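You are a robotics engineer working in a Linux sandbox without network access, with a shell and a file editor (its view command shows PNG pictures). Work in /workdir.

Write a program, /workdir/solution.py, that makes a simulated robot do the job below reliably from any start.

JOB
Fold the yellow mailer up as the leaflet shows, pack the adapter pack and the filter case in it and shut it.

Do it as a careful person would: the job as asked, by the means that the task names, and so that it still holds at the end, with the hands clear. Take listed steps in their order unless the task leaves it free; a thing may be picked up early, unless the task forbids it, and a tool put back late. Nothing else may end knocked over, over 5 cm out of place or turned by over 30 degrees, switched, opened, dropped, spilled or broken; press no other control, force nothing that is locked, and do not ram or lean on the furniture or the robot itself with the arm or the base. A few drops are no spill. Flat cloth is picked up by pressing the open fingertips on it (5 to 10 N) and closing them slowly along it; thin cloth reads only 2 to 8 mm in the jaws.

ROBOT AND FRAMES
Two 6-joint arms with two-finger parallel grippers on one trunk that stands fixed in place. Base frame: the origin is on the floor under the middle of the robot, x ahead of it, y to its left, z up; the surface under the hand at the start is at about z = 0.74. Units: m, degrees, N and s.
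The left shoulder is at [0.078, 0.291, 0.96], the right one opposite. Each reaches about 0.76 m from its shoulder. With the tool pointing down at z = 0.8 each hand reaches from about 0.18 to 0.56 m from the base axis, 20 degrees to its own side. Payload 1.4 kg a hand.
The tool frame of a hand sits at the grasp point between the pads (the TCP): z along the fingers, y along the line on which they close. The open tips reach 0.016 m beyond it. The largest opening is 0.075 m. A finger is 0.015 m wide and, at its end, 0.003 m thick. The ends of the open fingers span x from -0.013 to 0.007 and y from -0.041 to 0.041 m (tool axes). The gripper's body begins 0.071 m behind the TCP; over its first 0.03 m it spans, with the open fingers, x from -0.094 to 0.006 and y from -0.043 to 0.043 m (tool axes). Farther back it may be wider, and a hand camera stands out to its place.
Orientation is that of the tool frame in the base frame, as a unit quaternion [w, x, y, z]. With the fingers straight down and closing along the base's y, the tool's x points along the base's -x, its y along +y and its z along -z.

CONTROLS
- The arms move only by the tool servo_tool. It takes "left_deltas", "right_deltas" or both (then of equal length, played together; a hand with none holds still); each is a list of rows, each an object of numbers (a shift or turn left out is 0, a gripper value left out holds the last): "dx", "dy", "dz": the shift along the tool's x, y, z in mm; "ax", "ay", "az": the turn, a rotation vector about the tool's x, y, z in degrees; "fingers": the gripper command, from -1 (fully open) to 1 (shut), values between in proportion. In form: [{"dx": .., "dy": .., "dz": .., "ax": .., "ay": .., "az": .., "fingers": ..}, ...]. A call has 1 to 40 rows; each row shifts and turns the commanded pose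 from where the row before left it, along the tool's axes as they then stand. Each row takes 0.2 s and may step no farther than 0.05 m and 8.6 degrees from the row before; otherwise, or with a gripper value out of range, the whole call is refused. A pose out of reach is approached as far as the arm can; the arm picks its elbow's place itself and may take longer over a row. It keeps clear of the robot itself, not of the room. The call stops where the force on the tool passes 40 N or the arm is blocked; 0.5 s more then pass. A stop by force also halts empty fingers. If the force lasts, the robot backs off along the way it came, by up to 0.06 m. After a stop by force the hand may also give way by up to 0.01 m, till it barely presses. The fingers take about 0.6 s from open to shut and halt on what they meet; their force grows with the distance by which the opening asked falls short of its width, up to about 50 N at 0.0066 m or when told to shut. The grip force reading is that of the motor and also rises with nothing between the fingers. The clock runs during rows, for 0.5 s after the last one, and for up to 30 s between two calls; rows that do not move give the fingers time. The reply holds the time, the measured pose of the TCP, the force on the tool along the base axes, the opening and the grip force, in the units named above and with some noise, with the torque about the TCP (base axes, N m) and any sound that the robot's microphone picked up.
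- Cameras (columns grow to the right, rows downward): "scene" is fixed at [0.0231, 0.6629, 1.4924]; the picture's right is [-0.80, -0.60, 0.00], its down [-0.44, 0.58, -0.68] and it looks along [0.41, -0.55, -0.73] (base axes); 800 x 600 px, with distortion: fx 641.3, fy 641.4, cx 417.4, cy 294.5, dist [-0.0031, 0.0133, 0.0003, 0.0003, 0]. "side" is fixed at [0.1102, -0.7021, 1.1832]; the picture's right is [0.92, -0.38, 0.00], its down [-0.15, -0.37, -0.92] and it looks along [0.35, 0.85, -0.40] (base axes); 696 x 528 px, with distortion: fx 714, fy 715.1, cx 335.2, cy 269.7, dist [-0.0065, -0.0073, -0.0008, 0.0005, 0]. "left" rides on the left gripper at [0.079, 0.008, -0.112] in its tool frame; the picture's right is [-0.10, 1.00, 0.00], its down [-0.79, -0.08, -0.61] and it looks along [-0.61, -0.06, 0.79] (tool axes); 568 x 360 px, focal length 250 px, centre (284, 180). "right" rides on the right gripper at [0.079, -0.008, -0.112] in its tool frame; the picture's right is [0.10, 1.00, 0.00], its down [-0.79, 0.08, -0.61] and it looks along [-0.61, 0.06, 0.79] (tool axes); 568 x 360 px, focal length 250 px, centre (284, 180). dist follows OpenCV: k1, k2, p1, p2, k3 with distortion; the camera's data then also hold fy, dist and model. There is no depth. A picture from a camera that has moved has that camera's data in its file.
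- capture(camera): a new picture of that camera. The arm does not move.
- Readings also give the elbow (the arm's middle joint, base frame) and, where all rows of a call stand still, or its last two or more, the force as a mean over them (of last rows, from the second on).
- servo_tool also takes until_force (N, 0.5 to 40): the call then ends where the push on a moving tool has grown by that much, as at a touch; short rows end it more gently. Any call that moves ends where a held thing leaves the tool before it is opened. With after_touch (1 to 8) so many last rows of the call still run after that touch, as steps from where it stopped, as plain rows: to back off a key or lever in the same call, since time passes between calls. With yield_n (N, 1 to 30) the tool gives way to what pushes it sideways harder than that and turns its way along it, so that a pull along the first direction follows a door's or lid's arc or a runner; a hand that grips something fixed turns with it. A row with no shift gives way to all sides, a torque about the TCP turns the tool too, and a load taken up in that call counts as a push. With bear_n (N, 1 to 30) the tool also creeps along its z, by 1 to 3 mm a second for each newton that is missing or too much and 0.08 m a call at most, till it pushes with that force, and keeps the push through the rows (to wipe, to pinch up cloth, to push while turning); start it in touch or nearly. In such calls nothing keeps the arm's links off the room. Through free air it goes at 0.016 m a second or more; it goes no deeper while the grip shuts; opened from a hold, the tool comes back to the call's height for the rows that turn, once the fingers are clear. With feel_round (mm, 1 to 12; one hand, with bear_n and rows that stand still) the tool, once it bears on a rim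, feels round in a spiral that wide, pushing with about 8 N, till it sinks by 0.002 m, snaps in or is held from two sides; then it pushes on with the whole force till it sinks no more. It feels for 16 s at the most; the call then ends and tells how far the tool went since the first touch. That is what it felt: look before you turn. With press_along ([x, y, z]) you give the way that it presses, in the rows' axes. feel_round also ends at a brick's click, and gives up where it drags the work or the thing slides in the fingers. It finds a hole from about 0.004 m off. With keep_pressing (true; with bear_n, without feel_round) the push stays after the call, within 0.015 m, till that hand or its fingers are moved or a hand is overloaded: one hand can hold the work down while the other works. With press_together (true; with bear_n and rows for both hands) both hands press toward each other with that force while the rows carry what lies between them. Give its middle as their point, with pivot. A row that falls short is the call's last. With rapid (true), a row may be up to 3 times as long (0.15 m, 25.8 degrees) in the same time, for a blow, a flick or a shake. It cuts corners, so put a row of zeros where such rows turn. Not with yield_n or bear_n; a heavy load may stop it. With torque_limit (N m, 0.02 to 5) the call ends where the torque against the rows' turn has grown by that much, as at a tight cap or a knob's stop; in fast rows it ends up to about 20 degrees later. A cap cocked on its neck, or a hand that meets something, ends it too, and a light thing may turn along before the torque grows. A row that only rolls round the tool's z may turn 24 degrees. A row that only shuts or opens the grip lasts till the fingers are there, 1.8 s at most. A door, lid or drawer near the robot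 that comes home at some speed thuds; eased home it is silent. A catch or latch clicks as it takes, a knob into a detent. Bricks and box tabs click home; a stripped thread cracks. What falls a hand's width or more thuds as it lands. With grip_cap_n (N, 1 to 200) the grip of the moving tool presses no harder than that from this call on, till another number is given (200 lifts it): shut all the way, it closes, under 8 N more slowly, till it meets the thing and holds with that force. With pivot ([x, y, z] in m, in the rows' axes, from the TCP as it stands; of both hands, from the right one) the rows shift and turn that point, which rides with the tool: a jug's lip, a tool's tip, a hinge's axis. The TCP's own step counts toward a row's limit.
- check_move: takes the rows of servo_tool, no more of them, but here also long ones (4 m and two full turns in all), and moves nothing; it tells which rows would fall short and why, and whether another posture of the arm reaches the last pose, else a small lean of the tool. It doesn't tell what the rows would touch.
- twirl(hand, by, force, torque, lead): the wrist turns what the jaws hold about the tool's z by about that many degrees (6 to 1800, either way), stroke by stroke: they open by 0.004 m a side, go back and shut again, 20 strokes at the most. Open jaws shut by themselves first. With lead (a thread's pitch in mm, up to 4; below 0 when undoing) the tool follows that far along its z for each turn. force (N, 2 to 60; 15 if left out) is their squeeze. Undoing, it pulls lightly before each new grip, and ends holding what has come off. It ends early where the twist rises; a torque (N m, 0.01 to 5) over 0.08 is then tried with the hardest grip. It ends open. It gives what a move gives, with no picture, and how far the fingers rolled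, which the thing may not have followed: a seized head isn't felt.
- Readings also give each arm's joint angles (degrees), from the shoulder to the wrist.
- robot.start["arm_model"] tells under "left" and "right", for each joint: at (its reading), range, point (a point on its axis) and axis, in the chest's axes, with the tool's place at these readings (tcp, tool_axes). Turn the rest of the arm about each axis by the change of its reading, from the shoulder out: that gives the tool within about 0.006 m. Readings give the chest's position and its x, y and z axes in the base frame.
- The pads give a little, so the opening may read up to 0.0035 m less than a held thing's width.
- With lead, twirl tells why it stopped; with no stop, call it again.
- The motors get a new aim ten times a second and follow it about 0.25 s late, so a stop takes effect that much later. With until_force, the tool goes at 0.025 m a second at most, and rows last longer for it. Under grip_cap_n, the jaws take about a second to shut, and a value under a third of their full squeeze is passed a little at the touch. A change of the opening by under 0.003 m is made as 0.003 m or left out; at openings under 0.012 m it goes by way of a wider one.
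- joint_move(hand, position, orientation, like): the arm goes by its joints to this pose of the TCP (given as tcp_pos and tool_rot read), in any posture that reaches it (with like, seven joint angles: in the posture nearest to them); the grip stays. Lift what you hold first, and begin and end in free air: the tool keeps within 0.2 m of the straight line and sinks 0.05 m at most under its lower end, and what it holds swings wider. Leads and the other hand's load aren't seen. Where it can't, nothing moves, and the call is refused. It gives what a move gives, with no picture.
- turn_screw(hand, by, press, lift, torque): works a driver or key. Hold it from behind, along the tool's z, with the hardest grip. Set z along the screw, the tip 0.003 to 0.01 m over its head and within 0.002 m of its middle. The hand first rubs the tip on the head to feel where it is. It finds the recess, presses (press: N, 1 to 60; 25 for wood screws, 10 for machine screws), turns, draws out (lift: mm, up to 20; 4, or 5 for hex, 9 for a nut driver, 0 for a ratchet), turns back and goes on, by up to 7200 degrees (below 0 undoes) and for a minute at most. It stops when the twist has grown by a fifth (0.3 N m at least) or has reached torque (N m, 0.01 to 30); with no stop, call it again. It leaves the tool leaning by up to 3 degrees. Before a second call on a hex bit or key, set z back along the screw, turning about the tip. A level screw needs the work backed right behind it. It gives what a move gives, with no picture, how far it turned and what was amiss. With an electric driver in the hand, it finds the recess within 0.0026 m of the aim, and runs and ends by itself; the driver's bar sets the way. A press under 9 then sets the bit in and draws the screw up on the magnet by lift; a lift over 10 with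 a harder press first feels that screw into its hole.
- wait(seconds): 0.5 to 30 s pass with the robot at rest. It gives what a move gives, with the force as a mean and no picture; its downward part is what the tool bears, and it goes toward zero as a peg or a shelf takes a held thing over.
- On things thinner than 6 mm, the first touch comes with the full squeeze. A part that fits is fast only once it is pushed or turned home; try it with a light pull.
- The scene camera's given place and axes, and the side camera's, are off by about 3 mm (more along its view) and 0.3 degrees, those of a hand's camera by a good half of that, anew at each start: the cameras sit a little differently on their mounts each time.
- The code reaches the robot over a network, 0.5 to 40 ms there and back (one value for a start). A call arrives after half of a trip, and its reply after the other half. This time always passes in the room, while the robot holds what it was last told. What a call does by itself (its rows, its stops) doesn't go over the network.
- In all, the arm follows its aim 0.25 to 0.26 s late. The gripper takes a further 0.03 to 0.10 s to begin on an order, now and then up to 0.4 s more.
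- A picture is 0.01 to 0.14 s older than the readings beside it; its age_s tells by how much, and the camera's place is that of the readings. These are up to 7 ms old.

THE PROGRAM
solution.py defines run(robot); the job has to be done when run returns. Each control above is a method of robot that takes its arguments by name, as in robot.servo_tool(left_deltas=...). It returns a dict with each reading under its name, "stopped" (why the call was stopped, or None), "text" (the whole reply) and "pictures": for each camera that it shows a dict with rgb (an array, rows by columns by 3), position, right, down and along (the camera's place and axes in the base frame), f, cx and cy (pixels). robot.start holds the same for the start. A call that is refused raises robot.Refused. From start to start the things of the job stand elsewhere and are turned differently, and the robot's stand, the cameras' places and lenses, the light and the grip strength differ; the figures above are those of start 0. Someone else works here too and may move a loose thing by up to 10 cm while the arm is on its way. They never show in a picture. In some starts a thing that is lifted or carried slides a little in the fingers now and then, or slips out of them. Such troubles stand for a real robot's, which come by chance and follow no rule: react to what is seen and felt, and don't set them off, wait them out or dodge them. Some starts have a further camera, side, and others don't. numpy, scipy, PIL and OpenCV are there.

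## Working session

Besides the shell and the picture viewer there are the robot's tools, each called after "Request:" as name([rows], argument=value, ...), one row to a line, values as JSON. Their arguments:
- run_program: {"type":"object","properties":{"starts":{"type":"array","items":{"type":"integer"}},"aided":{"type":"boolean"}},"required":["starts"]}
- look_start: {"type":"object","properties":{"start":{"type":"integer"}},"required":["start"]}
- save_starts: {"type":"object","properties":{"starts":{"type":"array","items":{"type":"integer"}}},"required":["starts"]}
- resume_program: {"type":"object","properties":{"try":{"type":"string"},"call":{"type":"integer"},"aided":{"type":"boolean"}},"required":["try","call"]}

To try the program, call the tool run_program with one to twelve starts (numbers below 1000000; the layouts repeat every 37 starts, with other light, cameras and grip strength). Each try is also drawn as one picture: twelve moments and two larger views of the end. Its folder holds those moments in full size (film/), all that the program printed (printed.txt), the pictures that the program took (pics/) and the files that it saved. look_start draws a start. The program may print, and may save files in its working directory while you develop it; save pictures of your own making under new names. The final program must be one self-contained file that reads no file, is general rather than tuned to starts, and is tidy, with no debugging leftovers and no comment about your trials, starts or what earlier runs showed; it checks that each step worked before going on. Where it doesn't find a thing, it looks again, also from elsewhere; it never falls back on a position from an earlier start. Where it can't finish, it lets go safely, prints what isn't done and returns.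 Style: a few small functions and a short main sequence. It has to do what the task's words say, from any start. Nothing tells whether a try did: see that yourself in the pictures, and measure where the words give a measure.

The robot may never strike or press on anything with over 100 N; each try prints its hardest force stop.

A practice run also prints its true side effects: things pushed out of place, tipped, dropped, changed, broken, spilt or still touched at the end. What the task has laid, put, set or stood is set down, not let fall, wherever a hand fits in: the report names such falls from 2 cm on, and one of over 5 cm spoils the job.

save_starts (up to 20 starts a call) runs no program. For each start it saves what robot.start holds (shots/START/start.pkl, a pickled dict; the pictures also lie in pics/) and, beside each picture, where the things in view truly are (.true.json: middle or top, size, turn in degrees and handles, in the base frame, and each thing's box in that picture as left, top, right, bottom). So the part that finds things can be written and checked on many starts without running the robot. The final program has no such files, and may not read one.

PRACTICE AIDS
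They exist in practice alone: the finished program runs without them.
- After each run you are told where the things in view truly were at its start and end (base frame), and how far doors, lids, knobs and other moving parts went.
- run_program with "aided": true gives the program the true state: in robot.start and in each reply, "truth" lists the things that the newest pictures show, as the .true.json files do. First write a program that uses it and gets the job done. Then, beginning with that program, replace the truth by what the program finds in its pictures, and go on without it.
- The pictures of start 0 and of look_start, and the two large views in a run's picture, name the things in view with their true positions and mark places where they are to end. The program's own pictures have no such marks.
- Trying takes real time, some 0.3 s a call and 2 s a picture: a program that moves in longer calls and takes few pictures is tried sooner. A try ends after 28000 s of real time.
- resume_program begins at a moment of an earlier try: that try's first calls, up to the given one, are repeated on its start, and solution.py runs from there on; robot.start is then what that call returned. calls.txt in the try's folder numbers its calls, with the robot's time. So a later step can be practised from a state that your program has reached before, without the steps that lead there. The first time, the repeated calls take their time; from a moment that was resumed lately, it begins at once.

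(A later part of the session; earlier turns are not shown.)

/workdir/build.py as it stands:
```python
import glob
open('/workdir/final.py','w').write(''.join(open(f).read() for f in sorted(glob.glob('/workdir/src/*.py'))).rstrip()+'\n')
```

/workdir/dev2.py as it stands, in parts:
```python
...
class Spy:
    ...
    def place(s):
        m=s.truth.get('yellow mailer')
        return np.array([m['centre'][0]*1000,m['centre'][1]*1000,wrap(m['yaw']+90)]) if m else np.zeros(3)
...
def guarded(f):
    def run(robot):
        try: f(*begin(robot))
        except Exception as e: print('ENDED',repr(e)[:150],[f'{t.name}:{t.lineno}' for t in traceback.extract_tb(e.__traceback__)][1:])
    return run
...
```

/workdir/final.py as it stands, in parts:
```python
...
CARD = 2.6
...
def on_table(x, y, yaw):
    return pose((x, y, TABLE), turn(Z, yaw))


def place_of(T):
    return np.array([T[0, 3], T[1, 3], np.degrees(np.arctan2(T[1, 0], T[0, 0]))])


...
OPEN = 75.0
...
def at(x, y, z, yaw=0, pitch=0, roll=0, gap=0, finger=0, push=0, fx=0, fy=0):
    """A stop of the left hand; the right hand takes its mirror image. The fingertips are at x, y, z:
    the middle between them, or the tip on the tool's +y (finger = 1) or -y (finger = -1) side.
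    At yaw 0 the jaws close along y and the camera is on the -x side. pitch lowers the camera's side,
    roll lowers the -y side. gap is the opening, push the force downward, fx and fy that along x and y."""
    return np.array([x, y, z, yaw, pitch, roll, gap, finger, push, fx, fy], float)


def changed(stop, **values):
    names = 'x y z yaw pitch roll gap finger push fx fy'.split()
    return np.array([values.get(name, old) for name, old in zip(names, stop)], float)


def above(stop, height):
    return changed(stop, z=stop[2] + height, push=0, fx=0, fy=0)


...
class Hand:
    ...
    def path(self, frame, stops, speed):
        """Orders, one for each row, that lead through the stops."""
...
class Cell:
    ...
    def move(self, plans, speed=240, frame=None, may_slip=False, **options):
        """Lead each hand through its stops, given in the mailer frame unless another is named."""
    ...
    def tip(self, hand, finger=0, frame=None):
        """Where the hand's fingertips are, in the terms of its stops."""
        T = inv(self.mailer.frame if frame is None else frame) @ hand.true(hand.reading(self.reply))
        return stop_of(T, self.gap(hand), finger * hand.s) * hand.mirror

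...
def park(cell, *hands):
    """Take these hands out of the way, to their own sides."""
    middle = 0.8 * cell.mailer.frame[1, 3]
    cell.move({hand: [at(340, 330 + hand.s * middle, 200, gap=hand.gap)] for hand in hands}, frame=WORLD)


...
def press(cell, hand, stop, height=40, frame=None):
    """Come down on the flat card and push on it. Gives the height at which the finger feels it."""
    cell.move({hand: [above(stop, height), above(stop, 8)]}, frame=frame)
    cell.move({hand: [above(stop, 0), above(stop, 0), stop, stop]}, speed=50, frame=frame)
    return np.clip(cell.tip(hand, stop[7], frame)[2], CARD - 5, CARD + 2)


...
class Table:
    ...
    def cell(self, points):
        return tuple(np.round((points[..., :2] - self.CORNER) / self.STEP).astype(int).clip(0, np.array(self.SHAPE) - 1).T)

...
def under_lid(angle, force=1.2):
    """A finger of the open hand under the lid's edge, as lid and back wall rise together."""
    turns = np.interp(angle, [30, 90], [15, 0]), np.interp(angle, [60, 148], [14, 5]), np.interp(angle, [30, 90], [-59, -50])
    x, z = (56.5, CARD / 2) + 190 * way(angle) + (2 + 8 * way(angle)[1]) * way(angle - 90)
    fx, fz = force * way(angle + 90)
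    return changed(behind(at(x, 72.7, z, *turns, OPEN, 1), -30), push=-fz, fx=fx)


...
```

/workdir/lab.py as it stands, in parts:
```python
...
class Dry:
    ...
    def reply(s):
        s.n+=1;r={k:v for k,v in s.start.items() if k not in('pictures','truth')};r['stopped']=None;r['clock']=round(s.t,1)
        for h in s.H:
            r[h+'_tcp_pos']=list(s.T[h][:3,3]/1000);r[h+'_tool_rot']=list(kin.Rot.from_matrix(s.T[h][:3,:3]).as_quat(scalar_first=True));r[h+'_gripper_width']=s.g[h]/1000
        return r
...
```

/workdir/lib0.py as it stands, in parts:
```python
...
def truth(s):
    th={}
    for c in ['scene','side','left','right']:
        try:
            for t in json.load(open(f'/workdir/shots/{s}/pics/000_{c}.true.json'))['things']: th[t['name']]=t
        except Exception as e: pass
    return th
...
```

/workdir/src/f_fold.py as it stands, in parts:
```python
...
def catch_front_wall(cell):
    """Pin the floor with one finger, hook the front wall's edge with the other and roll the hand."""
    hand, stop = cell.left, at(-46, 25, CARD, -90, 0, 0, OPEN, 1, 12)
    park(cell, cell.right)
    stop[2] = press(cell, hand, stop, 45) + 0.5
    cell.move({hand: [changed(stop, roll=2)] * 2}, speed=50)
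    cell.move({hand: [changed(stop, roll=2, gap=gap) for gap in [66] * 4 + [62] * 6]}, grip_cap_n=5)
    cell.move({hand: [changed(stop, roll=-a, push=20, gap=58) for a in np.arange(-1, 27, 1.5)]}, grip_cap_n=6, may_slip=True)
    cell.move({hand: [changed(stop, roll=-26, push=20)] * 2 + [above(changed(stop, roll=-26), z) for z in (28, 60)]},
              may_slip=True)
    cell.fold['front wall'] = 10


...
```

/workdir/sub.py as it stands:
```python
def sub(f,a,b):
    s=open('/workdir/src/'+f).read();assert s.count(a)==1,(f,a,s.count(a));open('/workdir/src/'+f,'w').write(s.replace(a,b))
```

```bash
cd /workdir && for d in runs/089_start* ; do echo $d $(grep -E "raise_back_wall:96[12]" $d/log.txt | cut -d' ' -f3- | tr '\n' ' '| cut -c1-220); done; python - <<'E'
import pickle
from final import *
np.set_printoptions(precision=1,suppress=True)
u=under_lid(8,0);print(u, changed(u,y=90))
E
```

```text
runs/089_start15 R[-77,54,67][-1,2,-4]w2F[1,2,-1] fw=46 M=(397,141,9,48,1) L[251,31,40][-2,3,-1]w73F[6,2,-2] M=(398,140,9,48,1)
runs/089_start18 R[-77,55,66][-1,3,-5]w2F[1,3,-2] fw=46 M=(405,158,4,46,1) L[255,29,40][2,1,-1]w74F[8,2,-2]
runs/089_start21 R[-78,54,68][-2,2,-3]w2F[1,1,1] fw=46 M=(397,139,5,47,1) L[255,36,39][2,8,-2]w73F[11,1,-4] M=(396,138,5,44,1) R[-76,52,70][0,0,-1]w3F[0,2,-1] fw=45 M=(394,134,5,46,1) L[251,28,39][-2,0,-2]w73F[5,0,-3]
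runs/089_start23 R[-79,54,67][-3,2,-4]w3F[2,4,-2] fw=46 M=(392,148,7,45,0) L[253,29,40][0,0,0]w73F[6,1,-2]
runs/089_start26 R[-79,53,67][-3,1,-4]w2F[2,2,-2] fw=46 M=(397,183,9,43,0) L[251,29,41][-2,1,0]w75F[9,3,-3]
runs/089_start27 R[-79,55,68][-3,3,-3]w2F[1,3,-2] fw=46 M=(394,139,5,45,1) L[251,29,39][-2,1,-2]w73F[10,2,-2]
runs/089_start28 R[-79,54,67][-3,2,-4]w2F[2,3,-4] fw=46 M=(386,137,6,44,1) L[252,28,39][-1,0,-2]w74F[6,1,-1]
runs/089_start30 R[-78,54,66][-2,2,-5]w2F[1,4,-3] fw=46 M=(394,177,7,42,1) L[251,29,40][-2,1,-1]w73F[7,2,-2]
runs/089_start32 R[-78,54,68][-2,2,-3]w2F[0,-2,2] fw=46 M=(404,133,8,45,1) L[253,28,40][0,0,-1]w73F[10,2,-2]
runs/089_start34 R[-78,54,67][-2,2,-4]w3F[2,4,-4] fw=46 M=(381,129,11,47,1) L[252,29,42][-1,1,1]w73F[2,0,1]
runs/089_start4 R[-78,55,67][-2,3,-4]w2F[1,3,-1] fw=46 M=(389,138,9,44,0) L[251,28,41][-2,0,0]w75F[8,2,-2] M=(389,138,9,44,1)
runs/089_start8 R[-78,53,68][-1,1,-3]w2F[2,4,-4] fw=46 M=(359,140,8,46,1) L[254,30,40][2,2,-1]w73F[2,2,0] M=(359,139,8,46,1)
[255.4  48.8   9.7  15.   14.  -59.   75.    1.   -0.   -0.    0. ] [255.4  90.    9.7  15.   14.  -59.   75.    1.   -0.   -0.    0. ]
```

```bash
cd /workdir && cat > solution.py <<'E'
import sys;sys.path.insert(0,'/workdir')
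from dev2 import *
def test(spy,cell,res):
    hand=cell.left;park(cell,cell.right)
    def st(tag):
        a,b=cell.tip(hand,1),cell.tip(hand,-1);print(f" {tag}[{a[0]:.0f},{a[2]:.1f}|{b[0]:.0f},{b[2]:.1f} w{a[6]:.1f} g{cell.reply['left_gripper_force']:.0f} F{cell.reply['left_wrist_force'][2]:.0f} fw{spy.truth['front wall']['now']:.0f}]",end='')
    off=place_of(cell.mailer.frame)-spy.place()
    for roll,push,cap,n,push2,cap2,pitch in((2,12,5,10,20,6,0),(2,12,5,10,20,10,0),(3.5,12,5,10,20,10,0),(2,8,5,10,20,10,0),(3.5,8,5,10,20,10,0),(2,12,5,10,20,10,6),(2,12,5,10,20,10,-6),(2,12,5,10,20,14,0)):
        cell.mailer.frame=on_table(*spy.place()+off)
        stop = at(-46, 25, CARD, -90, pitch, 0, OPEN, 1, 12)
        print('\n',roll,push,cap,n,push2,cap2,pitch,end='')
        try:
          stop[2] = press(cell, hand, stop, 20) + 0.5;st('p')
          cell.move({hand: [changed(stop, roll=roll, push=push)] * 2}, speed=50)
          cell.move({hand: [changed(stop, roll=roll, push=push,gap=g) for g in [66]*4+[62]*(n-4)]},grip_cap_n=cap);st('c')
          cell.move({hand: [changed(stop, roll=-a, push=push2,gap=58) for a in np.arange(1-roll,9,1.5)]},grip_cap_n=cap2,may_slip=True);st('l')
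        except Failed: pass
        cell.move({hand: [changed(stop, roll=-8, push=10)]*3+[above(stop,20)]},may_slip=True)
run=guarded(test)
E
```

```text
(no output)
```

Request:
resume_program(try="runs/089_start21", call=71, aided=true)

```text
start 21: the program ran to its end; ended at 172 s after 49 calls; force stops 0; side effects: none; picture: runs/090_start21/film.png
truly, at the start (base frame, m): yellow mailer middle [0.411, 0.141, 0.741], turned -121.0 degrees; adapter pack middle [0.388, -0.247, 0.753], turned 0.0 degrees; yellow mailer inside top [0.414, 0.139, 0.743], turned -121.0 degrees; filter case middle [0.389, -0.337, 0.752], turned 0.0 degrees; yellow mailer left front ear middle [0.393, 0.279, 0.741], turned to -0.0 degrees (shut 90.0, open 0.0); goods tray middle [0.388, -0.292, 0.746], turned 0.0 degrees; teal t-shirt middle [0.619, -0.532, 0.79], its own corners (two of the hem, then the upper outer ends) [[0.576, -0.63, 0.746], [0.594, -0.598, 0.745], [0.659, -0.629, 0.775], [0.644, -0.628, 0.748]], the middle of its top edge [0.64, -0.473, 0.823], 12% lying open; yellow mailer front wall middle [0.337, 0.185, 0.741], turned to 0.0 degrees (shut 90.0, open 0.0); yellow mailer left inner wall middle [0.506, 0.301, 0.741], turned to 0.0 degrees (shut 90.0, open 0.0); yellow mailer left wall top middle [0.489, 0.272, 0.741], turned to 0.0 degrees (shut 90.0, open 0.0); yellow mailer left outer wall middle [0.472, 0.243, 0.741], turned to -0.0 degrees (shut 90.0, open 0.0); washing basket middle [0.625, -0.528, 0.775], turned 180.0 degrees; yellow mailer right front ear middle [0.281, 0.09, 0.741], turned to -0.0 degrees (shut 90.0, open 0.0); yellow mailer left back ear middle [0.541, 0.191, 0.741], turned to 0.0 degrees (shut 90.0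, open 0.0)
truly, at the end (base frame, m): yellow mailer middle [0.4, 0.14, 0.742], turned -84.0 degrees; adapter pack middle [0.388, -0.247, 0.753], turned 0.0 degrees; yellow mailer inside top [0.404, 0.14, 0.743], turned -84.0 degrees; filter case middle [0.389, -0.337, 0.752], turned 0.0 degrees; yellow mailer front wall middle [0.314, 0.13, 0.742], turned to 0.3 degrees (shut 90.0, open 0.0); yellow mailer left front ear middle [0.303, 0.24, 0.742], turned to 0.1 degrees (shut 90.0, open 0.0); yellow mailer left outer wall middle [0.387, 0.258, 0.742], turned to 0.2 degrees (shut 90.0, open 0.0); yellow mailer right front ear middle [0.328, 0.021, 0.742], turned to 0.1 degrees (shut 90.0, open 0.0); yellow mailer left wall top middle [0.383, 0.292, 0.742], turned to 0.1 degrees (shut 90.0, open 0.0); yellow mailer right outer wall middle [0.414, 0.022, 0.742], turned to 0.0 degrees (shut 90.0, open 0.0); yellow mailer back wall middle [0.487, 0.15, 0.742], turned to -0.0 degrees (shut 90.0, open 0.0); yellow mailer left inner wall middle [0.38, 0.325, 0.742], turned to 0.1 degrees (shut 90.0, open 0.0); yellow mailer left back ear middle [0.473, 0.259, 0.742], turned to 0.1 degrees (shut 90.0, open 0.0); yellow mailer right wall top middle [0.417, -0.012, 0.742], turned to 0.1 degrees (shut 90.0, open 0.0); yellow mailer right back ear middle [0.498, 0.04, 0.742], turned to 0.1 degrees (shut 90.0, open 0.0); goods tray middle [0.388, -0.292, 0.746], turned 0.0 degrees
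truly, parts that move: yellow mailer left front ear turns from 90 (shut) to 0 (open) degrees: -0 at the start, -0 to 0.1 on the way, 0.1 at the end; yellow mailer front wall turns from 90 (shut) to 0 (open) degrees: 0 at the start, 0 to 13.1 on the way, 0.3 at the end; yellow mailer left inner wall turns from 90 (shut) to 0 (open) degrees: 0 at the start, 0 to 0.1 on the way, 0.1 at the end; yellow mailer left wall top turns from 90 (shut) to 0 (open) degrees: 0 at the start, 0 to 0.2 on the way, 0.1 at the end; yellow mailer left outer wall turns from 90 (shut) to 0 (open) degrees: -0 at the start, -0 to 0.5 on the way, 0.2 at the end; yellow mailer right front ear turns from 90 (shut) to 0 (open) degrees: -0 at the start, -0 to 0.1 on the way, 0.1 at the end; yellow mailer left back ear turns from 90 (shut) to 0 (open) degrees: 0 at the start, 0 to 0.1 on the way, 0.1 at the end; yellow mailer back wall turns from 90 (shut) to 0 (open) degrees: -0 at the start, -0 to -0 on the way, -0 at the end
resumed at (1, 'lay_out') 71

 2 12 5 10 20 6 0 p[-47,3.0|-122,2.5 w74.7 g0 F20 fw0] c[-48,3.3|-119,1.9 w71.5 g6 F19 fw1] l[-48,2.8|-118,14.3 w71.0 g4 F26 fw13]
 2 12 5 10 20 10 0 p[-47,3.5|-122,3.4 w74.7 g0 F18 fw0] c[-51,3.4|-120,2.7 w68.5 g5 F18 fw1] l[-51,3.2|-118,14.7 w68.0 g7 F23 fw13]
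 3.5 12 5 10 20 10 0 p[-47,3.3|-122,3.2 w75.0 g0 F16 fw0] c[-52,3.6|-119,1.6 w67.0 g6 F20 fw0] l[-52,3.2|-118,14.4 w66.5 g7 F26 fw13]
 2 8 5 10 20 10 0 p[-47,3.1|-122,3.0 w74.7 g0 F20 fw0] c[-47,3.7|-119,2.4 w72.7 g4 F16 fw1] l[-47,3.0|-118,14.5 w72.0 g8 F26 fw13]
 3.5 8 5 10 20 10 0 p[-47,3.4|-122,2.9 w74.7 g0 F17 fw0] c[-55,4.1|-118,2.1 w63.0 g13 F16 fw1] l[-56,3.3|-117,14.3 w62.5 g10 F25 fw13]
 2 12 5 10 20 10 6 p[-47,3.2|-122,3.1 w74.5 g0 F20 fw0] c[-48,3.2|-120,2.4 w71.7 g3 F22 fw1] l[-49,2.8|-119,14.4 w71.2 g9 F25 fw13]
 2 12 5 10 20 10 -6 p[-47,4.2|-121,3.7 w74.7 g0 F18 fw0] c[-49,4.1|-119,3.2 w69.8 g9 F18 fw1] l[-49,4.4|-117,15.5 w69.3 g6 F22 fw12]
 2 12 5 10 20 14 0 p[-47,3.6|-122,3.5 w74.7 g0 F17 fw0] c[-51,3.4|-120,2.8 w69.0 g6 F20 fw2] l[-51,3.5|-118,14.8 w68.3 g12 F24 fw13]
```

Request:
resume_program(try="runs/089_start18", call=81, aided=true)

```text
start 18: the program ran to its end; ended at 189 s after 49 calls; force stops 0; side effects: none; picture: runs/091_start18/film.png
truly, at the start (base frame, m): yellow mailer middle [0.438, 0.139, 0.741], turned -117.0 degrees; adapter pack middle [0.598, -0.159, 0.753], turned -113.0 degrees; yellow mailer inside top [0.441, 0.137, 0.743], turned -117.0 degrees; filter case middle [0.515, -0.124, 0.752], turned -113.0 degrees; yellow mailer front wall middle [0.361, 0.179, 0.741], turned to 0.0 degrees (shut 90.0, open 0.0); yellow mailer right front ear middle [0.311, 0.08, 0.741], turned to -0.0 degrees (shut 90.0, open 0.0); yellow mailer left front ear middle [0.412, 0.276, 0.741], turned to -0.0 degrees (shut 90.0, open 0.0); yellow mailer right outer wall middle [0.383, 0.033, 0.741], turned to -0.0 degrees (shut 90.0, open 0.0); yellow mailer right wall top middle [0.368, 0.003, 0.741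], turned to 0.0 degrees (shut 90.0, open 0.0); yellow mailer right inner wall middle [0.352, -0.027, 0.741], turned to 0.0 degrees (shut 90.0, open 0.0); yellow mailer left outer wall middle [0.492, 0.245, 0.741], turned to -0.0 degrees (shut 90.0, open 0.0); yellow mailer back wall middle [0.515, 0.099, 0.741], turned to -0.0 degrees (shut 90.0, open 0.0); yellow mailer left wall top middle [0.508, 0.275, 0.741], turned to 0.0 degrees (shut 90.0, open 0.0); yellow mailer right back ear middle [0.463, 0.002, 0.741], turned to 0.0 degrees (shut 90.0, open 0.0); yellow mailer left inner wall middle [0.523, 0.304, 0.741], turned to 0.0 degrees (shut 90.0, open 0.0); yellow mailer left back ear middle [0.564, 0.197, 0.741], turned to 0.0 degrees (shut 90.0, open 0.0)
truly, at the end (base frame, m): yellow mailer middle [0.408, 0.159, 0.742], turned -85.0 degrees; adapter pack middle [0.598, -0.159, 0.753], turned -113.0 degrees; yellow mailer inside top [0.412, 0.16, 0.743], turned -85.0 degrees; filter case middle [0.515, -0.124, 0.752], turned -113.0 degrees; yellow mailer front wall middle [0.322, 0.152, 0.742], turned to 0.2 degrees (shut 90.0, open 0.0); yellow mailer left front ear middle [0.314, 0.262, 0.742], turned to 0.2 degrees (shut 90.0, open 0.0); yellow mailer left outer wall middle [0.399, 0.278, 0.742], turned to 0.1 degrees (shut 90.0, open 0.0); yellow mailer right front ear middle [0.331, 0.043, 0.742], turned to 0.2 degrees (shut 90.0, open 0.0); yellow mailer left wall top middle [0.396, 0.312, 0.742], turned to 0.0 degrees (shut 90.0, open 0.0); yellow mailer right outer wall middle [0.417, 0.041, 0.742], turned to 0.1 degrees (shut 90.0, open 0.0); yellow mailer back wall middle [0.495, 0.166, 0.742], turned to -0.0 degrees (shut 90.0, open 0.0);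 yellow mailer left inner wall middle [0.393, 0.345, 0.742], turned to -0.0 degrees (shut 90.0, open 0.0); yellow mailer left back ear middle [0.485, 0.276, 0.742], turned to 0.3 degrees (shut 90.0, open 0.0); yellow mailer right wall top middle [0.42, 0.007, 0.742], turned to 0.0 degrees (shut 90.0, open 0.0); yellow mailer right back ear middle [0.502, 0.056, 0.742], turned to 0.3 degrees (shut 90.0, open 0.0); yellow mailer right inner wall middle [0.423, -0.026, 0.742], turned to -0.0 degrees (shut 90.0, open 0.0)
truly, parts that move: yellow mailer front wall turns from 90 (shut) to 0 (open) degrees: 0 at the start, 0 to 14 on the way, 0.2 at the end; yellow mailer right front ear turns from 90 (shut) to 0 (open) degrees: -0 at the start, -0 to 0.2 on the way, 0.2 at the end; yellow mailer left front ear turns from 90 (shut) to 0 (open) degrees: -0 at the start, -0 to 0.2 on the way, 0.2 at the end; yellow mailer right outer wall turns from 90 (shut) to 0 (open) degrees: -0 at the start, -0 to 0.4 on the way, 0.1 at the end; yellow mailer right wall top turns from 90 (shut) to 0 (open) degrees: 0 at the start, 0 to 0.1 on the way, 0 at the end; yellow mailer right inner wall turns from 90 (shut) to 0 (open) degrees: 0 at the start, 0 to 0 on the way, -0 at the end; yellow mailer left outer wall turns from 90 (shut) to 0 (open) degrees: -0 at the start, -0 to 0.4 on the way, 0.1 at the end; yellow mailer back wall turns from 90 (shut) to 0 (open) degrees: -0 at the start, -0 to -0 on the way, -0 at the end
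resumed at (1, 'lay_out') 81

 2 12 5 10 20 6 0 p[-48,2.3|-123,2.6 w75.0 g0 F14 fw0] c[-48,2.0|-119,0.9 w70.8 g8 F16 fw2] l[-48,1.5|-117,12.5 w70.3 g6 F22 fw13]
 2 12 5 10 20 10 0 p[-48,2.1|-123,2.1 w75.0 g0 F13 fw0] c[-48,2.2|-119,1.4 w70.8 g8 F14 fw2] l[-52,1.7|-111,11.5 w60.3 g0 F23 fw0]
 3.5 12 5 10 20 10 0 p[-47,2.5|-122,2.5 w75.0 g0 F11 fw0] c[-46,2.2|-119,-0.8 w72.7 g4 F14 fw2] l[-51,1.7|-109,10.8 w58.6 g0 F18 fw0]
 2 8 5 10 20 10 0 p[-48,2.4|-122,2.3 w74.5 g0 F12 fw0] c[-48,2.5|-118,1.1 w69.5 g4 F11 fw1] l[-53,1.7|-115,12.4 w63.8 g7 F22 fw12]
 3.5 8 5 10 20 10 0 p[-48,2.2|-123,2.4 w74.8 g0 F13 fw0] c[-48,2.6|-118,-0.6 w69.9 g7 F12 fw1] l[-50,1.8|-117,12.9 w68.5 g9 F20 fw14]
 2 12 5 10 20 10 6 p[-47,2.4|-122,2.2 w75.0 g0 F13 fw0] c[-47,2.4|-119,1.2 w72.5 g3 F15 fw2] l[-48,1.7|-118,12.8 w70.3 g11 F21 fw13]
 2 12 5 10 20 10 -6 p[-47,2.7|-122,2.6 w75.0 g0 F15 fw0] c[-48,2.9|-119,2.1 w70.6 g8 F14 fw2] l[-50,2.5|-117,13.8 w67.8 g9 F23 fw13]
 2 12 5 10 20 14 0 p[-47,2.2|-122,2.5 w74.8 g0 F13 fw0] c[-47,2.2|-119,1.0 w72.2 g3 F13 fw2] l[-47,1.7|-118,13.3 w71.0 g9 F21 fw14]
```

```bash
cd /workdir && python - <<'E'
from sub import sub
sub('f_fold.py','''    cell.move({hand: [changed(stop, roll=-a, push=20, gap=58) for a in np.arange(-1, 27, 1.5)]}, grip_cap_n=6, may_slip=True)
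    cell.move({hand: [changed(stop, roll=-26, push=20)] * 2 + [above(changed(stop, roll=-26), z) for z in (28, 60)]},
              may_slip=True)
''','''    for squeeze, angles in ((6, range(-1, 6)), (12, [5, 5, *range(5, 28, 2)])):
        cell.move({hand: [changed(stop, roll=-a, push=23, gap=56) for a in angles]}, grip_cap_n=squeeze, may_slip=True)
    cell.move({hand: [changed(stop, roll=-27, push=20)] * 2 + [above(changed(stop, roll=-27), z) for z in (28, 60)]},
              grip_cap_n=200, may_slip=True)
''')
E
python build.py
cat > solution.py <<'E'
import sys;sys.path.insert(0,'/workdir')
from dev2 import *
def test(spy,cell,res):
    catch_front_wall(cell);print(''.join(l[3:] for l in open('log.txt').readlines()[-4:]))
run=guarded(test)
E
```

```text
(no output)
```

Request:
resume_program(try="runs/089_start21", call=71, aided=true)

```text
start 21: the program ran to its end; ended at 108 s after 8 calls; force stops 0; side effects: none; picture: runs/092_start21/film.png
truly, at the start (base frame, m): yellow mailer middle [0.411, 0.141, 0.741], turned -121.0 degrees; adapter pack middle [0.388, -0.247, 0.753], turned 0.0 degrees; yellow mailer inside top [0.414, 0.139, 0.743], turned -121.0 degrees; filter case middle [0.389, -0.337, 0.752], turned 0.0 degrees; yellow mailer left front ear middle [0.393, 0.279, 0.741], turned to -0.0 degrees (shut 90.0, open 0.0); goods tray middle [0.388, -0.292, 0.746], turned 0.0 degrees; teal t-shirt middle [0.619, -0.532, 0.79], its own corners (two of the hem, then the upper outer ends) [[0.576, -0.63, 0.746], [0.594, -0.598, 0.745], [0.659, -0.629, 0.775], [0.644, -0.628, 0.748]], the middle of its top edge [0.64, -0.473, 0.823], 12% lying open; yellow mailer front wall middle [0.337, 0.185, 0.741], turned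 to 0.0 degrees (shut 90.0, open 0.0); yellow mailer left inner wall middle [0.506, 0.301, 0.741], turned to 0.0 degrees (shut 90.0, open 0.0); yellow mailer left wall top middle [0.489, 0.272, 0.741], turned to 0.0 degrees (shut 90.0, open 0.0); yellow mailer left outer wall middle [0.472, 0.243, 0.741], turned to -0.0 degrees (shut 90.0, open 0.0); washing basket middle [0.625, -0.528, 0.775], turned 180.0 degrees; yellow mailer right front ear middle [0.281, 0.09, 0.741], turned to -0.0 degrees (shut 90.0, open 0.0); yellow mailer left back ear middle [0.541, 0.191, 0.741], turned to 0.0 degrees (shut 90.0, open 0.0)
truly, at the end (base frame, m): yellow mailer middle [0.406, 0.14, 0.742], turned -84.0 degrees; adapter pack middle [0.388, -0.247, 0.753], turned 0.0 degrees; yellow mailer inside top [0.41, 0.14, 0.743], turned -84.0 degrees; filter case middle [0.389, -0.337, 0.752], turned 0.0 degrees; yellow mailer front wall middle [0.32, 0.13, 0.747], turned to 9.8 degrees (shut 90.0, open 0.0); yellow mailer left front ear middle [0.309, 0.24, 0.746], turned to 0.1 degrees (shut 90.0, open 0.0); yellow mailer left outer wall middle [0.393, 0.258, 0.742], turned to 0.2 degrees (shut 90.0, open 0.0); yellow mailer right front ear middle [0.333, 0.021, 0.746], turned to 0.1 degrees (shut 90.0, open 0.0); yellow mailer left wall top middle [0.389, 0.292, 0.742], turned to 0.1 degrees (shut 90.0, open 0.0); yellow mailer right outer wall middle [0.419, 0.022, 0.742], turned to 0.1 degrees (shut 90.0, open 0.0); yellow mailer back wall middle [0.493, 0.15, 0.742], turned to -0.1 degrees (shut 90.0, open 0.0); yellow mailer left inner wall middle [0.386, 0.325, 0.742], turned to 0.1 degrees (shut 90.0, open 0.0); yellow mailer left back ear middle [0.479, 0.259, 0.742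], turned to 0.1 degrees (shut 90.0, open 0.0); yellow mailer right wall top middle [0.423, -0.012, 0.742], turned to 0.1 degrees (shut 90.0, open 0.0); yellow mailer right back ear middle [0.503, 0.04, 0.742], turned to 0.1 degrees (shut 90.0, open 0.0); goods tray middle [0.388, -0.292, 0.746], turned 0.0 degrees
truly, parts that move: yellow mailer left front ear turns from 90 (shut) to 0 (open) degrees: -0 at the start, -0 to 0.1 on the way, 0.1 at the end; yellow mailer front wall turns from 90 (shut) to 0 (open) degrees: 0 at the start, 0 to 9.8 on the way, 9.8 at the end; yellow mailer left inner wall turns from 90 (shut) to 0 (open) degrees: 0 at the start, 0 to 0.1 on the way, 0.1 at the end; yellow mailer left wall top turns from 90 (shut) to 0 (open) degrees: 0 at the start, 0 to 0.2 on the way, 0.1 at the end; yellow mailer left outer wall turns from 90 (shut) to 0 (open) degrees: -0 at the start, -0 to 0.2 on the way, 0.2 at the end; yellow mailer right front ear turns from 90 (shut) to 0 (open) degrees: -0 at the start, -0 to 0.1 on the way, 0.1 at the end; yellow mailer left back ear turns from 90 (shut) to 0 (open) degrees: 0 at the start, 0 to 0.1 on the way, 0.1 at the end; yellow mailer right outer wall turns from 90 (shut) to 0 (open) degrees: -0 at the start, -0 to 0.1 on the way, 0.1 at the end
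resumed at (1, 'lay_out') 71
catch_front_wall:905 L[-86,28,3][1,3,6]w67F[-5,-4,18]  fw=2 M=(404,139,6,0,0) 
catch_front_wall:907 L[-86,28,7][-3,6,10]w67F[-5,-4,27]  fw=10 
catch_front_wall:907 L[-83,28,18][-28,14,21]w56F[-2,0,18]  M=(405,140,6,1,0) 
catch_front_wall:908 L[-80,25,79][0,0,-2]w75F[0,-1,-2]  M=(406,140,6,1,0)
```

Request:
resume_program(try="runs/089_start18", call=81, aided=true)

```text
start 18: the program ran to its end; ended at 123 s after 8 calls; force stops 0; side effects: none; picture: runs/093_start18/film.png
truly, at the start (base frame, m): yellow mailer middle [0.438, 0.139, 0.741], turned -117.0 degrees; adapter pack middle [0.598, -0.159, 0.753], turned -113.0 degrees; yellow mailer inside top [0.441, 0.137, 0.743], turned -117.0 degrees; filter case middle [0.515, -0.124, 0.752], turned -113.0 degrees; yellow mailer front wall middle [0.361, 0.179, 0.741], turned to 0.0 degrees (shut 90.0, open 0.0); yellow mailer right front ear middle [0.311, 0.08, 0.741], turned to -0.0 degrees (shut 90.0, open 0.0); yellow mailer left front ear middle [0.412, 0.276, 0.741], turned to -0.0 degrees (shut 90.0, open 0.0); yellow mailer right outer wall middle [0.383, 0.033, 0.741], turned to -0.0 degrees (shut 90.0, open 0.0); yellow mailer right wall top middle [0.368, 0.003, 0.741], turned to 0.0 degrees (shut 90.0, open 0.0); yellow mailer right inner wall middle [0.352, -0.027, 0.741], turned to 0.0 degrees (shut 90.0, open 0.0); yellow mailer left outer wall middle [0.492, 0.245, 0.741], turned to -0.0 degrees (shut 90.0, open 0.0); yellow mailer back wall middle [0.515, 0.099, 0.741], turned to -0.0 degrees (shut 90.0, open 0.0); yellow mailer left wall top middle [0.508, 0.275, 0.741], turned to 0.0 degrees (shut 90.0, open 0.0); yellow mailer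 right back ear middle [0.463, 0.002, 0.741], turned to 0.0 degrees (shut 90.0, open 0.0); yellow mailer left inner wall middle [0.523, 0.304, 0.741], turned to 0.0 degrees (shut 90.0, open 0.0); yellow mailer left back ear middle [0.564, 0.197, 0.741], turned to 0.0 degrees (shut 90.0, open 0.0)
truly, at the end (base frame, m): yellow mailer middle [0.406, 0.159, 0.742], turned -85.0 degrees; adapter pack middle [0.598, -0.159, 0.753], turned -113.0 degrees; yellow mailer inside top [0.41, 0.159, 0.743], turned -85.0 degrees; filter case middle [0.515, -0.124, 0.752], turned -113.0 degrees; yellow mailer front wall middle [0.32, 0.152, 0.745], turned to 7.2 degrees (shut 90.0, open 0.0); yellow mailer left front ear middle [0.312, 0.261, 0.745], turned to 0.3 degrees (shut 90.0, open 0.0); yellow mailer left outer wall middle [0.396, 0.277, 0.742], turned to 0.3 degrees (shut 90.0, open 0.0); yellow mailer right front ear middle [0.329, 0.042, 0.745], turned to 0.2 degrees (shut 90.0, open 0.0); yellow mailer left wall top middle [0.393, 0.311, 0.742], turned to 0.0 degrees (shut 90.0, open 0.0); yellow mailer right outer wall middle [0.415, 0.04, 0.742], turned to 0.0 degrees (shut 90.0, open 0.0); yellow mailer back wall middle [0.493, 0.166, 0.742], turned to -0.0 degrees (shut 90.0, open 0.0); yellow mailer left inner wall middle [0.391, 0.344, 0.742], turned to -0.0 degrees (shut 90.0, open 0.0); yellow mailer left back ear middle [0.482, 0.275, 0.742], turned to 0.3 degrees (shut 90.0, open 0.0); yellow mailer right wall top middle [0.418, 0.006, 0.742], turned to 0.1 degrees (shut 90.0, open 0.0); yellow mailer right back ear middle [0.5, 0.056, 0.742], turned to 0.3 degrees (shut 90.0, open 0.0); yellow mailer right inner wall middle [0.421, -0.027, 0.742], turned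 to 0.0 degrees (shut 90.0, open 0.0)
truly, parts that move: yellow mailer front wall turns from 90 (shut) to 0 (open) degrees: 0 at the start, 0 to 9.1 on the way, 7.2 at the end; yellow mailer right front ear turns from 90 (shut) to 0 (open) degrees: -0 at the start, -0 to 0.2 on the way, 0.2 at the end; yellow mailer left front ear turns from 90 (shut) to 0 (open) degrees: -0 at the start, -0 to 0.3 on the way, 0.3 at the end; yellow mailer right outer wall turns from 90 (shut) to 0 (open) degrees: -0 at the start, -0 to -0 on the way, 0 at the end; yellow mailer right wall top turns from 90 (shut) to 0 (open) degrees: 0 at the start, 0 to 0.1 on the way, 0.1 at the end; yellow mailer right inner wall turns from 90 (shut) to 0 (open) degrees: 0 at the start, 0 to 0 on the way, 0 at the end; yellow mailer left outer wall turns from 90 (shut) to 0 (open) degrees: -0 at the start, -0 to 0.4 on the way, 0.3 at the end; yellow mailer back wall turns from 90 (shut) to 0 (open) degrees: -0 at the start, -0 to -0 on the way, -0 at the end
resumed at (1, 'lay_out') 81
catch_front_wall:905 L[-84,27,1][2,2,5]w70F[-5,-3,14]  fw=1 
catch_front_wall:907 L[-83,27,5][-1,6,9]w70F[-5,-4,24]  fw=9 
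catch_front_wall:907 L[-76,25,16][-23,12,20]w55F[3,-1,19]  fw=7 M=(406,159,5,0,0) 
catch_front_wall:908 L[-79,25,80][0,0,0]w75F[1,0,-3]  M=(406,159,5,1,0)
```

Request:
resume_program(try="runs/081_start3", call=78, aided=true)

```text
start 3: the program ran to its end; ended at 138 s after 8 calls; force stops 0; side effects: none; picture: runs/094_start3/film.png
truly, at the start (base frame, m): yellow mailer middle [0.515, 0.279, 0.741], turned -90.0 degrees; adapter pack middle [0.462, -0.115, 0.753], turned 92.0 degrees; yellow mailer inside top [0.519, 0.279, 0.743], turned -90.0 degrees; filter case middle [0.552, -0.112, 0.752], turned 92.0 degrees; yellow mailer left front ear middle [0.429, 0.389, 0.741], turned to -0.0 degrees (shut 90.0, open 0.0); yellow mailer left inner wall middle [0.514, 0.465, 0.741], turned to 0.0 degrees (shut 90.0, open 0.0); yellow mailer left wall top middle [0.514, 0.432, 0.741], turned to 0.0 degrees (shut 90.0, open 0.0); yellow mailer left outer wall middle [0.514, 0.398, 0.741], turned to -0.0 degrees (shut 90.0, open 0.0); yellow mailer front wall middle [0.428, 0.279, 0.741], turned to 0.0 degrees (shut 90.0, open 0.0); goods tray middle [0.507, -0.113, 0.746], turned 92.0 degrees; yellow mailer left back ear middle [0.6, 0.389, 0.741], turned to 0.0 degrees (shut 90.0, open 0.0)
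truly, at the end (base frame, m): yellow mailer middle [0.432, 0.194, 0.742], turned -83.0 degrees; adapter pack middle [0.462, -0.115, 0.753], turned 92.0 degrees; yellow mailer inside top [0.436, 0.194, 0.743], turned -83.0 degrees; filter case middle [0.552, -0.112, 0.752], turned 92.0 degrees; yellow mailer front wall middle [0.346, 0.184, 0.746], turned to 9.2 degrees (shut 90.0, open 0.0); yellow mailer left front ear middle [0.335, 0.293, 0.746], turned to 0.1 degrees (shut 90.0, open 0.0); yellow mailer left outer wall middle [0.418, 0.312, 0.742], turned to 0.4 degrees (shut 90.0, open 0.0); yellow mailer right front ear middle [0.359, 0.075, 0.746], turned to 0.1 degrees (shut 90.0, open 0.0); yellow mailer left wall top middle [0.414, 0.345, 0.742], turned to 0.0 degrees (shut 90.0, open 0.0); yellow mailer right outer wall middle [0.445, 0.075, 0.742], turned to 0.4 degrees (shut 90.0, open 0.0); yellow mailer back wall middle [0.518, 0.203, 0.742], turned to -0.0 degrees (shut 90.0, open 0.0); yellow mailer left inner wall middle [0.411, 0.379, 0.742], turned to -0.0 degrees (shut 90.0, open 0.0); yellow mailer left back ear middle [0.504, 0.313, 0.742], turned to 0.1 degrees (shut 90.0, open 0.0); yellow mailer right wall top middle [0.449, 0.042, 0.742], turned to 0.1 degrees (shut 90.0, open 0.0); yellow mailer right back ear middle [0.529, 0.094, 0.742], turned to 0.3 degrees (shut 90.0, open 0.0); yellow mailer right inner wall middle [0.453, 0.009, 0.742], turned to -0.1 degrees (shut 90.0, open 0.0)
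truly, parts that move: yellow mailer left front ear turns from 90 (shut) to 0 (open) degrees: -0 at the start, -0 to 0.1 on the way, 0.1 at the end; yellow mailer left inner wall turns from 90 (shut) to 0 (open) degrees: 0 at the start, 0 to 0 on the way, -0 at the end; yellow mailer left wall top turns from 90 (shut) to 0 (open) degrees: 0 at the start, 0 to 0.1 on the way, 0 at the end; yellow mailer left outer wall turns from 90 (shut) to 0 (open) degrees: -0 at the start, -0 to 0.4 on the way, 0.4 at the end; yellow mailer front wall turns from 90 (shut) to 0 (open) degrees: 0 at the start, 0 to 9.8 on the way, 9.2 at the end; yellow mailer left back ear turns from 90 (shut) to 0 (open) degrees: 0 at the start, 0 to 0.1 on the way, 0.1 at the end; yellow mailer right front ear turns from 90 (shut) to 0 (open) degrees: 0.1 at the start, 0.1 to 0.1 on the way, 0.1 at the end; yellow mailer right outer wall turns from 90 (shut) to 0 (open) degrees: 0.3 at the start, 0.3 to 0.4 on the way, 0.4 at the end
resumed at (1, 'lay_out') 78
catch_front_wall:905 L[-84,26,0][4,1,4]w70F[-4,-1,14]  fw=2 
catch_front_wall:907 L[-83,26,3][2,5,8]w70F[-4,-4,24]  fw=10 
catch_front_wall:907 L[-75,25,13][-20,10,18]w54F[-2,0,18]  fw=9 M=(432,194,7,1,0) 
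catch_front_wall:908 L[-79,25,77][0,0,-1]w74F[1,-1,-2]
```

```bash
cd /workdir && python - <<'E'
from sub import sub
sub('f_fold.py','''((6, range(-1, 6)), (12, [5, 5, *range(5, 28, 2)])):
        cell.move({hand: [changed(stop, roll=-a, push=23, gap=56) for a in angles]}''','''((6, range(-1, 6)), (9, range(6, 28, 2))):
        cell.move({hand: [changed(stop, roll=-a, push=24, gap=59) for a in angles]}''')
E
python build.py
```

```text
(no output)
```

Request:
resume_program(try="runs/089_start18", call=81, aided=true)

```text
start 18: the program ran to its end; ended at 122 s after 8 calls; force stops 0; side effects: none; picture: runs/095_start18/film.png
truly, at the start (base frame, m): yellow mailer middle [0.438, 0.139, 0.741], turned -117.0 degrees; adapter pack middle [0.598, -0.159, 0.753], turned -113.0 degrees; yellow mailer inside top [0.441, 0.137, 0.743], turned -117.0 degrees; filter case middle [0.515, -0.124, 0.752], turned -113.0 degrees; yellow mailer front wall middle [0.361, 0.179, 0.741], turned to 0.0 degrees (shut 90.0, open 0.0); yellow mailer right front ear middle [0.311, 0.08, 0.741], turned to -0.0 degrees (shut 90.0, open 0.0); yellow mailer left front ear middle [0.412, 0.276, 0.741], turned to -0.0 degrees (shut 90.0, open 0.0); yellow mailer right outer wall middle [0.383, 0.033, 0.741], turned to -0.0 degrees (shut 90.0, open 0.0); yellow mailer right wall top middle [0.368, 0.003, 0.741], turned to 0.0 degrees (shut 90.0, open 0.0); yellow mailer right inner wall middle [0.352, -0.027, 0.741], turned to 0.0 degrees (shut 90.0, open 0.0); yellow mailer left outer wall middle [0.492, 0.245, 0.741], turned to -0.0 degrees (shut 90.0, open 0.0); yellow mailer back wall middle [0.515, 0.099, 0.741], turned to -0.0 degrees (shut 90.0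, open 0.0); yellow mailer left wall top middle [0.508, 0.275, 0.741], turned to 0.0 degrees (shut 90.0, open 0.0); yellow mailer right back ear middle [0.463, 0.002, 0.741], turned to 0.0 degrees (shut 90.0, open 0.0); yellow mailer left inner wall middle [0.523, 0.304, 0.741], turned to 0.0 degrees (shut 90.0, open 0.0); yellow mailer left back ear middle [0.564, 0.197, 0.741], turned to 0.0 degrees (shut 90.0, open 0.0)
truly, at the end (base frame, m): yellow mailer middle [0.406, 0.159, 0.742], turned -85.0 degrees; adapter pack middle [0.598, -0.159, 0.753], turned -113.0 degrees; yellow mailer inside top [0.41, 0.159, 0.743], turned -85.0 degrees; filter case middle [0.515, -0.124, 0.752], turned -113.0 degrees; yellow mailer front wall middle [0.32, 0.152, 0.746], turned to 9.2 degrees (shut 90.0, open 0.0); yellow mailer left front ear middle [0.312, 0.261, 0.746], turned to 0.2 degrees (shut 90.0, open 0.0); yellow mailer left outer wall middle [0.396, 0.277, 0.742], turned to 0.3 degrees (shut 90.0, open 0.0); yellow mailer right front ear middle [0.33, 0.042, 0.746], turned to 0.2 degrees (shut 90.0, open 0.0); yellow mailer left wall top middle [0.393, 0.311, 0.742], turned to 0.1 degrees (shut 90.0, open 0.0); yellow mailer right outer wall middle [0.415, 0.04, 0.742], turned to 0.0 degrees (shut 90.0, open 0.0); yellow mailer back wall middle [0.493, 0.166, 0.742], turned to -0.0 degrees (shut 90.0, open 0.0); yellow mailer left inner wall middle [0.391, 0.344, 0.742], turned to 0.0 degrees (shut 90.0, open 0.0); yellow mailer left back ear middle [0.482, 0.275, 0.742], turned to 0.3 degrees (shut 90.0, open 0.0); yellow mailer right wall top middle [0.418, 0.006, 0.742], turned to 0.1 degrees (shut 90.0, open 0.0); yellow mailer right back ear middle [0.5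, 0.056, 0.742], turned to 0.3 degrees (shut 90.0, open 0.0); yellow mailer right inner wall middle [0.421, -0.027, 0.742], turned to 0.0 degrees (shut 90.0, open 0.0)
truly, parts that move: yellow mailer front wall turns from 90 (shut) to 0 (open) degrees: 0 at the start, 0 to 9.6 on the way, 9.2 at the end; yellow mailer right front ear turns from 90 (shut) to 0 (open) degrees: -0 at the start, -0 to 0.2 on the way, 0.2 at the end; yellow mailer left front ear turns from 90 (shut) to 0 (open) degrees: -0 at the start, -0 to 0.2 on the way, 0.2 at the end; yellow mailer right outer wall turns from 90 (shut) to 0 (open) degrees: -0 at the start, -0 to -0 on the way, 0 at the end; yellow mailer right wall top turns from 90 (shut) to 0 (open) degrees: 0 at the start, 0 to 0.1 on the way, 0.1 at the end; yellow mailer right inner wall turns from 90 (shut) to 0 (open) degrees: 0 at the start, 0 to 0 on the way, 0 at the end; yellow mailer left outer wall turns from 90 (shut) to 0 (open) degrees: -0 at the start, -0 to 0.3 on the way, 0.3 at the end; yellow mailer back wall turns from 90 (shut) to 0 (open) degrees: -0 at the start, -0 to -0 on the way, -0 at the end
resumed at (1, 'lay_out') 81
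catch_front_wall:905 L[-83,27,2][3,2,5]w71F[-4,-2,14]  fw=2 
catch_front_wall:907 L[-84,27,5][1,7,9]w70F[-4,-4,25]  fw=10 
catch_front_wall:907 L[-77,26,16][-21,12,19]w59F[-2,-1,20]  fw=9 M=(406,159,5,0,0) 
catch_front_wall:908 L[-80,25,80][0,0,0]w75F[-1,0,-3]  M=(406,159,5,1,0)
```

Request:
resume_program(try="runs/081_start3", call=78, aided=true)

```text
start 3: the program ran to its end; ended at 137 s after 8 calls; force stops 0; side effects: none; picture: runs/096_start3/film.png
truly, at the start (base frame, m): yellow mailer middle [0.515, 0.279, 0.741], turned -90.0 degrees; adapter pack middle [0.462, -0.115, 0.753], turned 92.0 degrees; yellow mailer inside top [0.519, 0.279, 0.743], turned -90.0 degrees; filter case middle [0.552, -0.112, 0.752], turned 92.0 degrees; yellow mailer left front ear middle [0.429, 0.389, 0.741], turned to -0.0 degrees (shut 90.0, open 0.0); yellow mailer left inner wall middle [0.514, 0.465, 0.741], turned to 0.0 degrees (shut 90.0, open 0.0); yellow mailer left wall top middle [0.514, 0.432, 0.741], turned to 0.0 degrees (shut 90.0, open 0.0); yellow mailer left outer wall middle [0.514, 0.398, 0.741], turned to -0.0 degrees (shut 90.0, open 0.0); yellow mailer front wall middle [0.428, 0.279, 0.741], turned to 0.0 degrees (shut 90.0, open 0.0); goods tray middle [0.507, -0.113, 0.746], turned 92.0 degrees; yellow mailer left back ear middle [0.6, 0.389, 0.741], turned to 0.0 degrees (shut 90.0, open 0.0)
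truly, at the end (base frame, m): yellow mailer middle [0.431, 0.194, 0.742], turned -83.0 degrees; adapter pack middle [0.462, -0.115, 0.753], turned 92.0 degrees; yellow mailer inside top [0.435, 0.194, 0.743], turned -83.0 degrees; filter case middle [0.552, -0.112, 0.752], turned 92.0 degrees; yellow mailer front wall middle [0.344, 0.184, 0.742], turned to 0.1 degrees (shut 90.0, open 0.0); yellow mailer left front ear middle [0.333, 0.293, 0.742], turned to 0.1 degrees (shut 90.0, open 0.0); yellow mailer left outer wall middle [0.417, 0.312, 0.742], turned to 0.2 degrees (shut 90.0, open 0.0); yellow mailer right front ear middle [0.358, 0.075, 0.742], turned to 0.1 degrees (shut 90.0, open 0.0); yellow mailer left wall top middle [0.413, 0.346, 0.742], turned to 0.1 degrees (shut 90.0, open 0.0); yellow mailer right outer wall middle [0.444, 0.075, 0.742], turned to 0.1 degrees (shut 90.0, open 0.0); yellow mailer back wall middle [0.517, 0.204, 0.742], turned to -0.0 degrees (shut 90.0, open 0.0); yellow mailer left inner wall middle [0.409, 0.379, 0.742], turned to 0.0 degrees (shut 90.0, open 0.0); yellow mailer left back ear middle [0.503, 0.313, 0.742], turned to 0.1 degrees (shut 90.0, open 0.0); yellow mailer right wall top middle [0.448, 0.042, 0.742], turned to 0.2 degrees (shut 90.0, open 0.0); yellow mailer right back ear middle [0.528, 0.094, 0.742], turned to 0.2 degrees (shut 90.0, open 0.0); yellow mailer right inner wall middle [0.452, 0.009, 0.742], turned to -0.0 degrees (shut 90.0, open 0.0)
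truly, parts that move: yellow mailer left front ear turns from 90 (shut) to 0 (open) degrees: -0 at the start, -0 to 0.1 on the way, 0.1 at the end; yellow mailer left inner wall turns from 90 (shut) to 0 (open) degrees: 0 at the start, 0 to 0 on the way, 0 at the end; yellow mailer left wall top turns from 90 (shut) to 0 (open) degrees: 0 at the start, 0 to 0.1 on the way, 0.1 at the end; yellow mailer left outer wall turns from 90 (shut) to 0 (open) degrees: -0 at the start, -0 to 0.2 on the way, 0.2 at the end; yellow mailer front wall turns from 90 (shut) to 0 (open) degrees: 0 at the start, 0 to 9.5 on the way, 0.1 at the end; yellow mailer left back ear turns from 90 (shut) to 0 (open) degrees: 0 at the start, 0 to 0.1 on the way, 0.1 at the end; yellow mailer right front ear turns from 90 (shut) to 0 (open) degrees: 0.1 at the start, 0.1 to 0.1 on the way, 0.1 at the end; yellow mailer right outer wall turns from 90 (shut) to 0 (open) degrees: 0.3 at the start, 0.1 to 0.3 on the way, 0.1 at the end
resumed at (1, 'lay_out') 78
catch_front_wall:905 L[-84,26,0][4,1,5]w70F[-4,-2,14]  fw=2 
catch_front_wall:907 L[-84,26,3][4,5,9]w70F[-5,-2,26]  fw=10 
catch_front_wall:907 L[-76,25,13][-18,10,18]w58F[-2,-1,19]  fw=0 M=(431,194,7,0,0) 
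catch_front_wall:908 L[-79,25,78][1,0,0]w75F[1,-1,-4]  M=(431,194,7,1,0)
```

```bash
cd /workdir && python - <<'E'
from sub import sub
sub('f_fold.py','''((6, range(-1, 6)), (9, range(6, 28, 2))):
        cell.move({hand: [changed(stop, roll=-a, push=24, gap=59) for a in angles]}''','''((6, (-1, 1, 3)), (12, (3, 7, 12, 17, 22, 27))):
        cell.move({hand: [changed(stop, roll=-a, push=24, gap=58) for a in angles]}''')
E
python build.py
```

```text
(no output)
```

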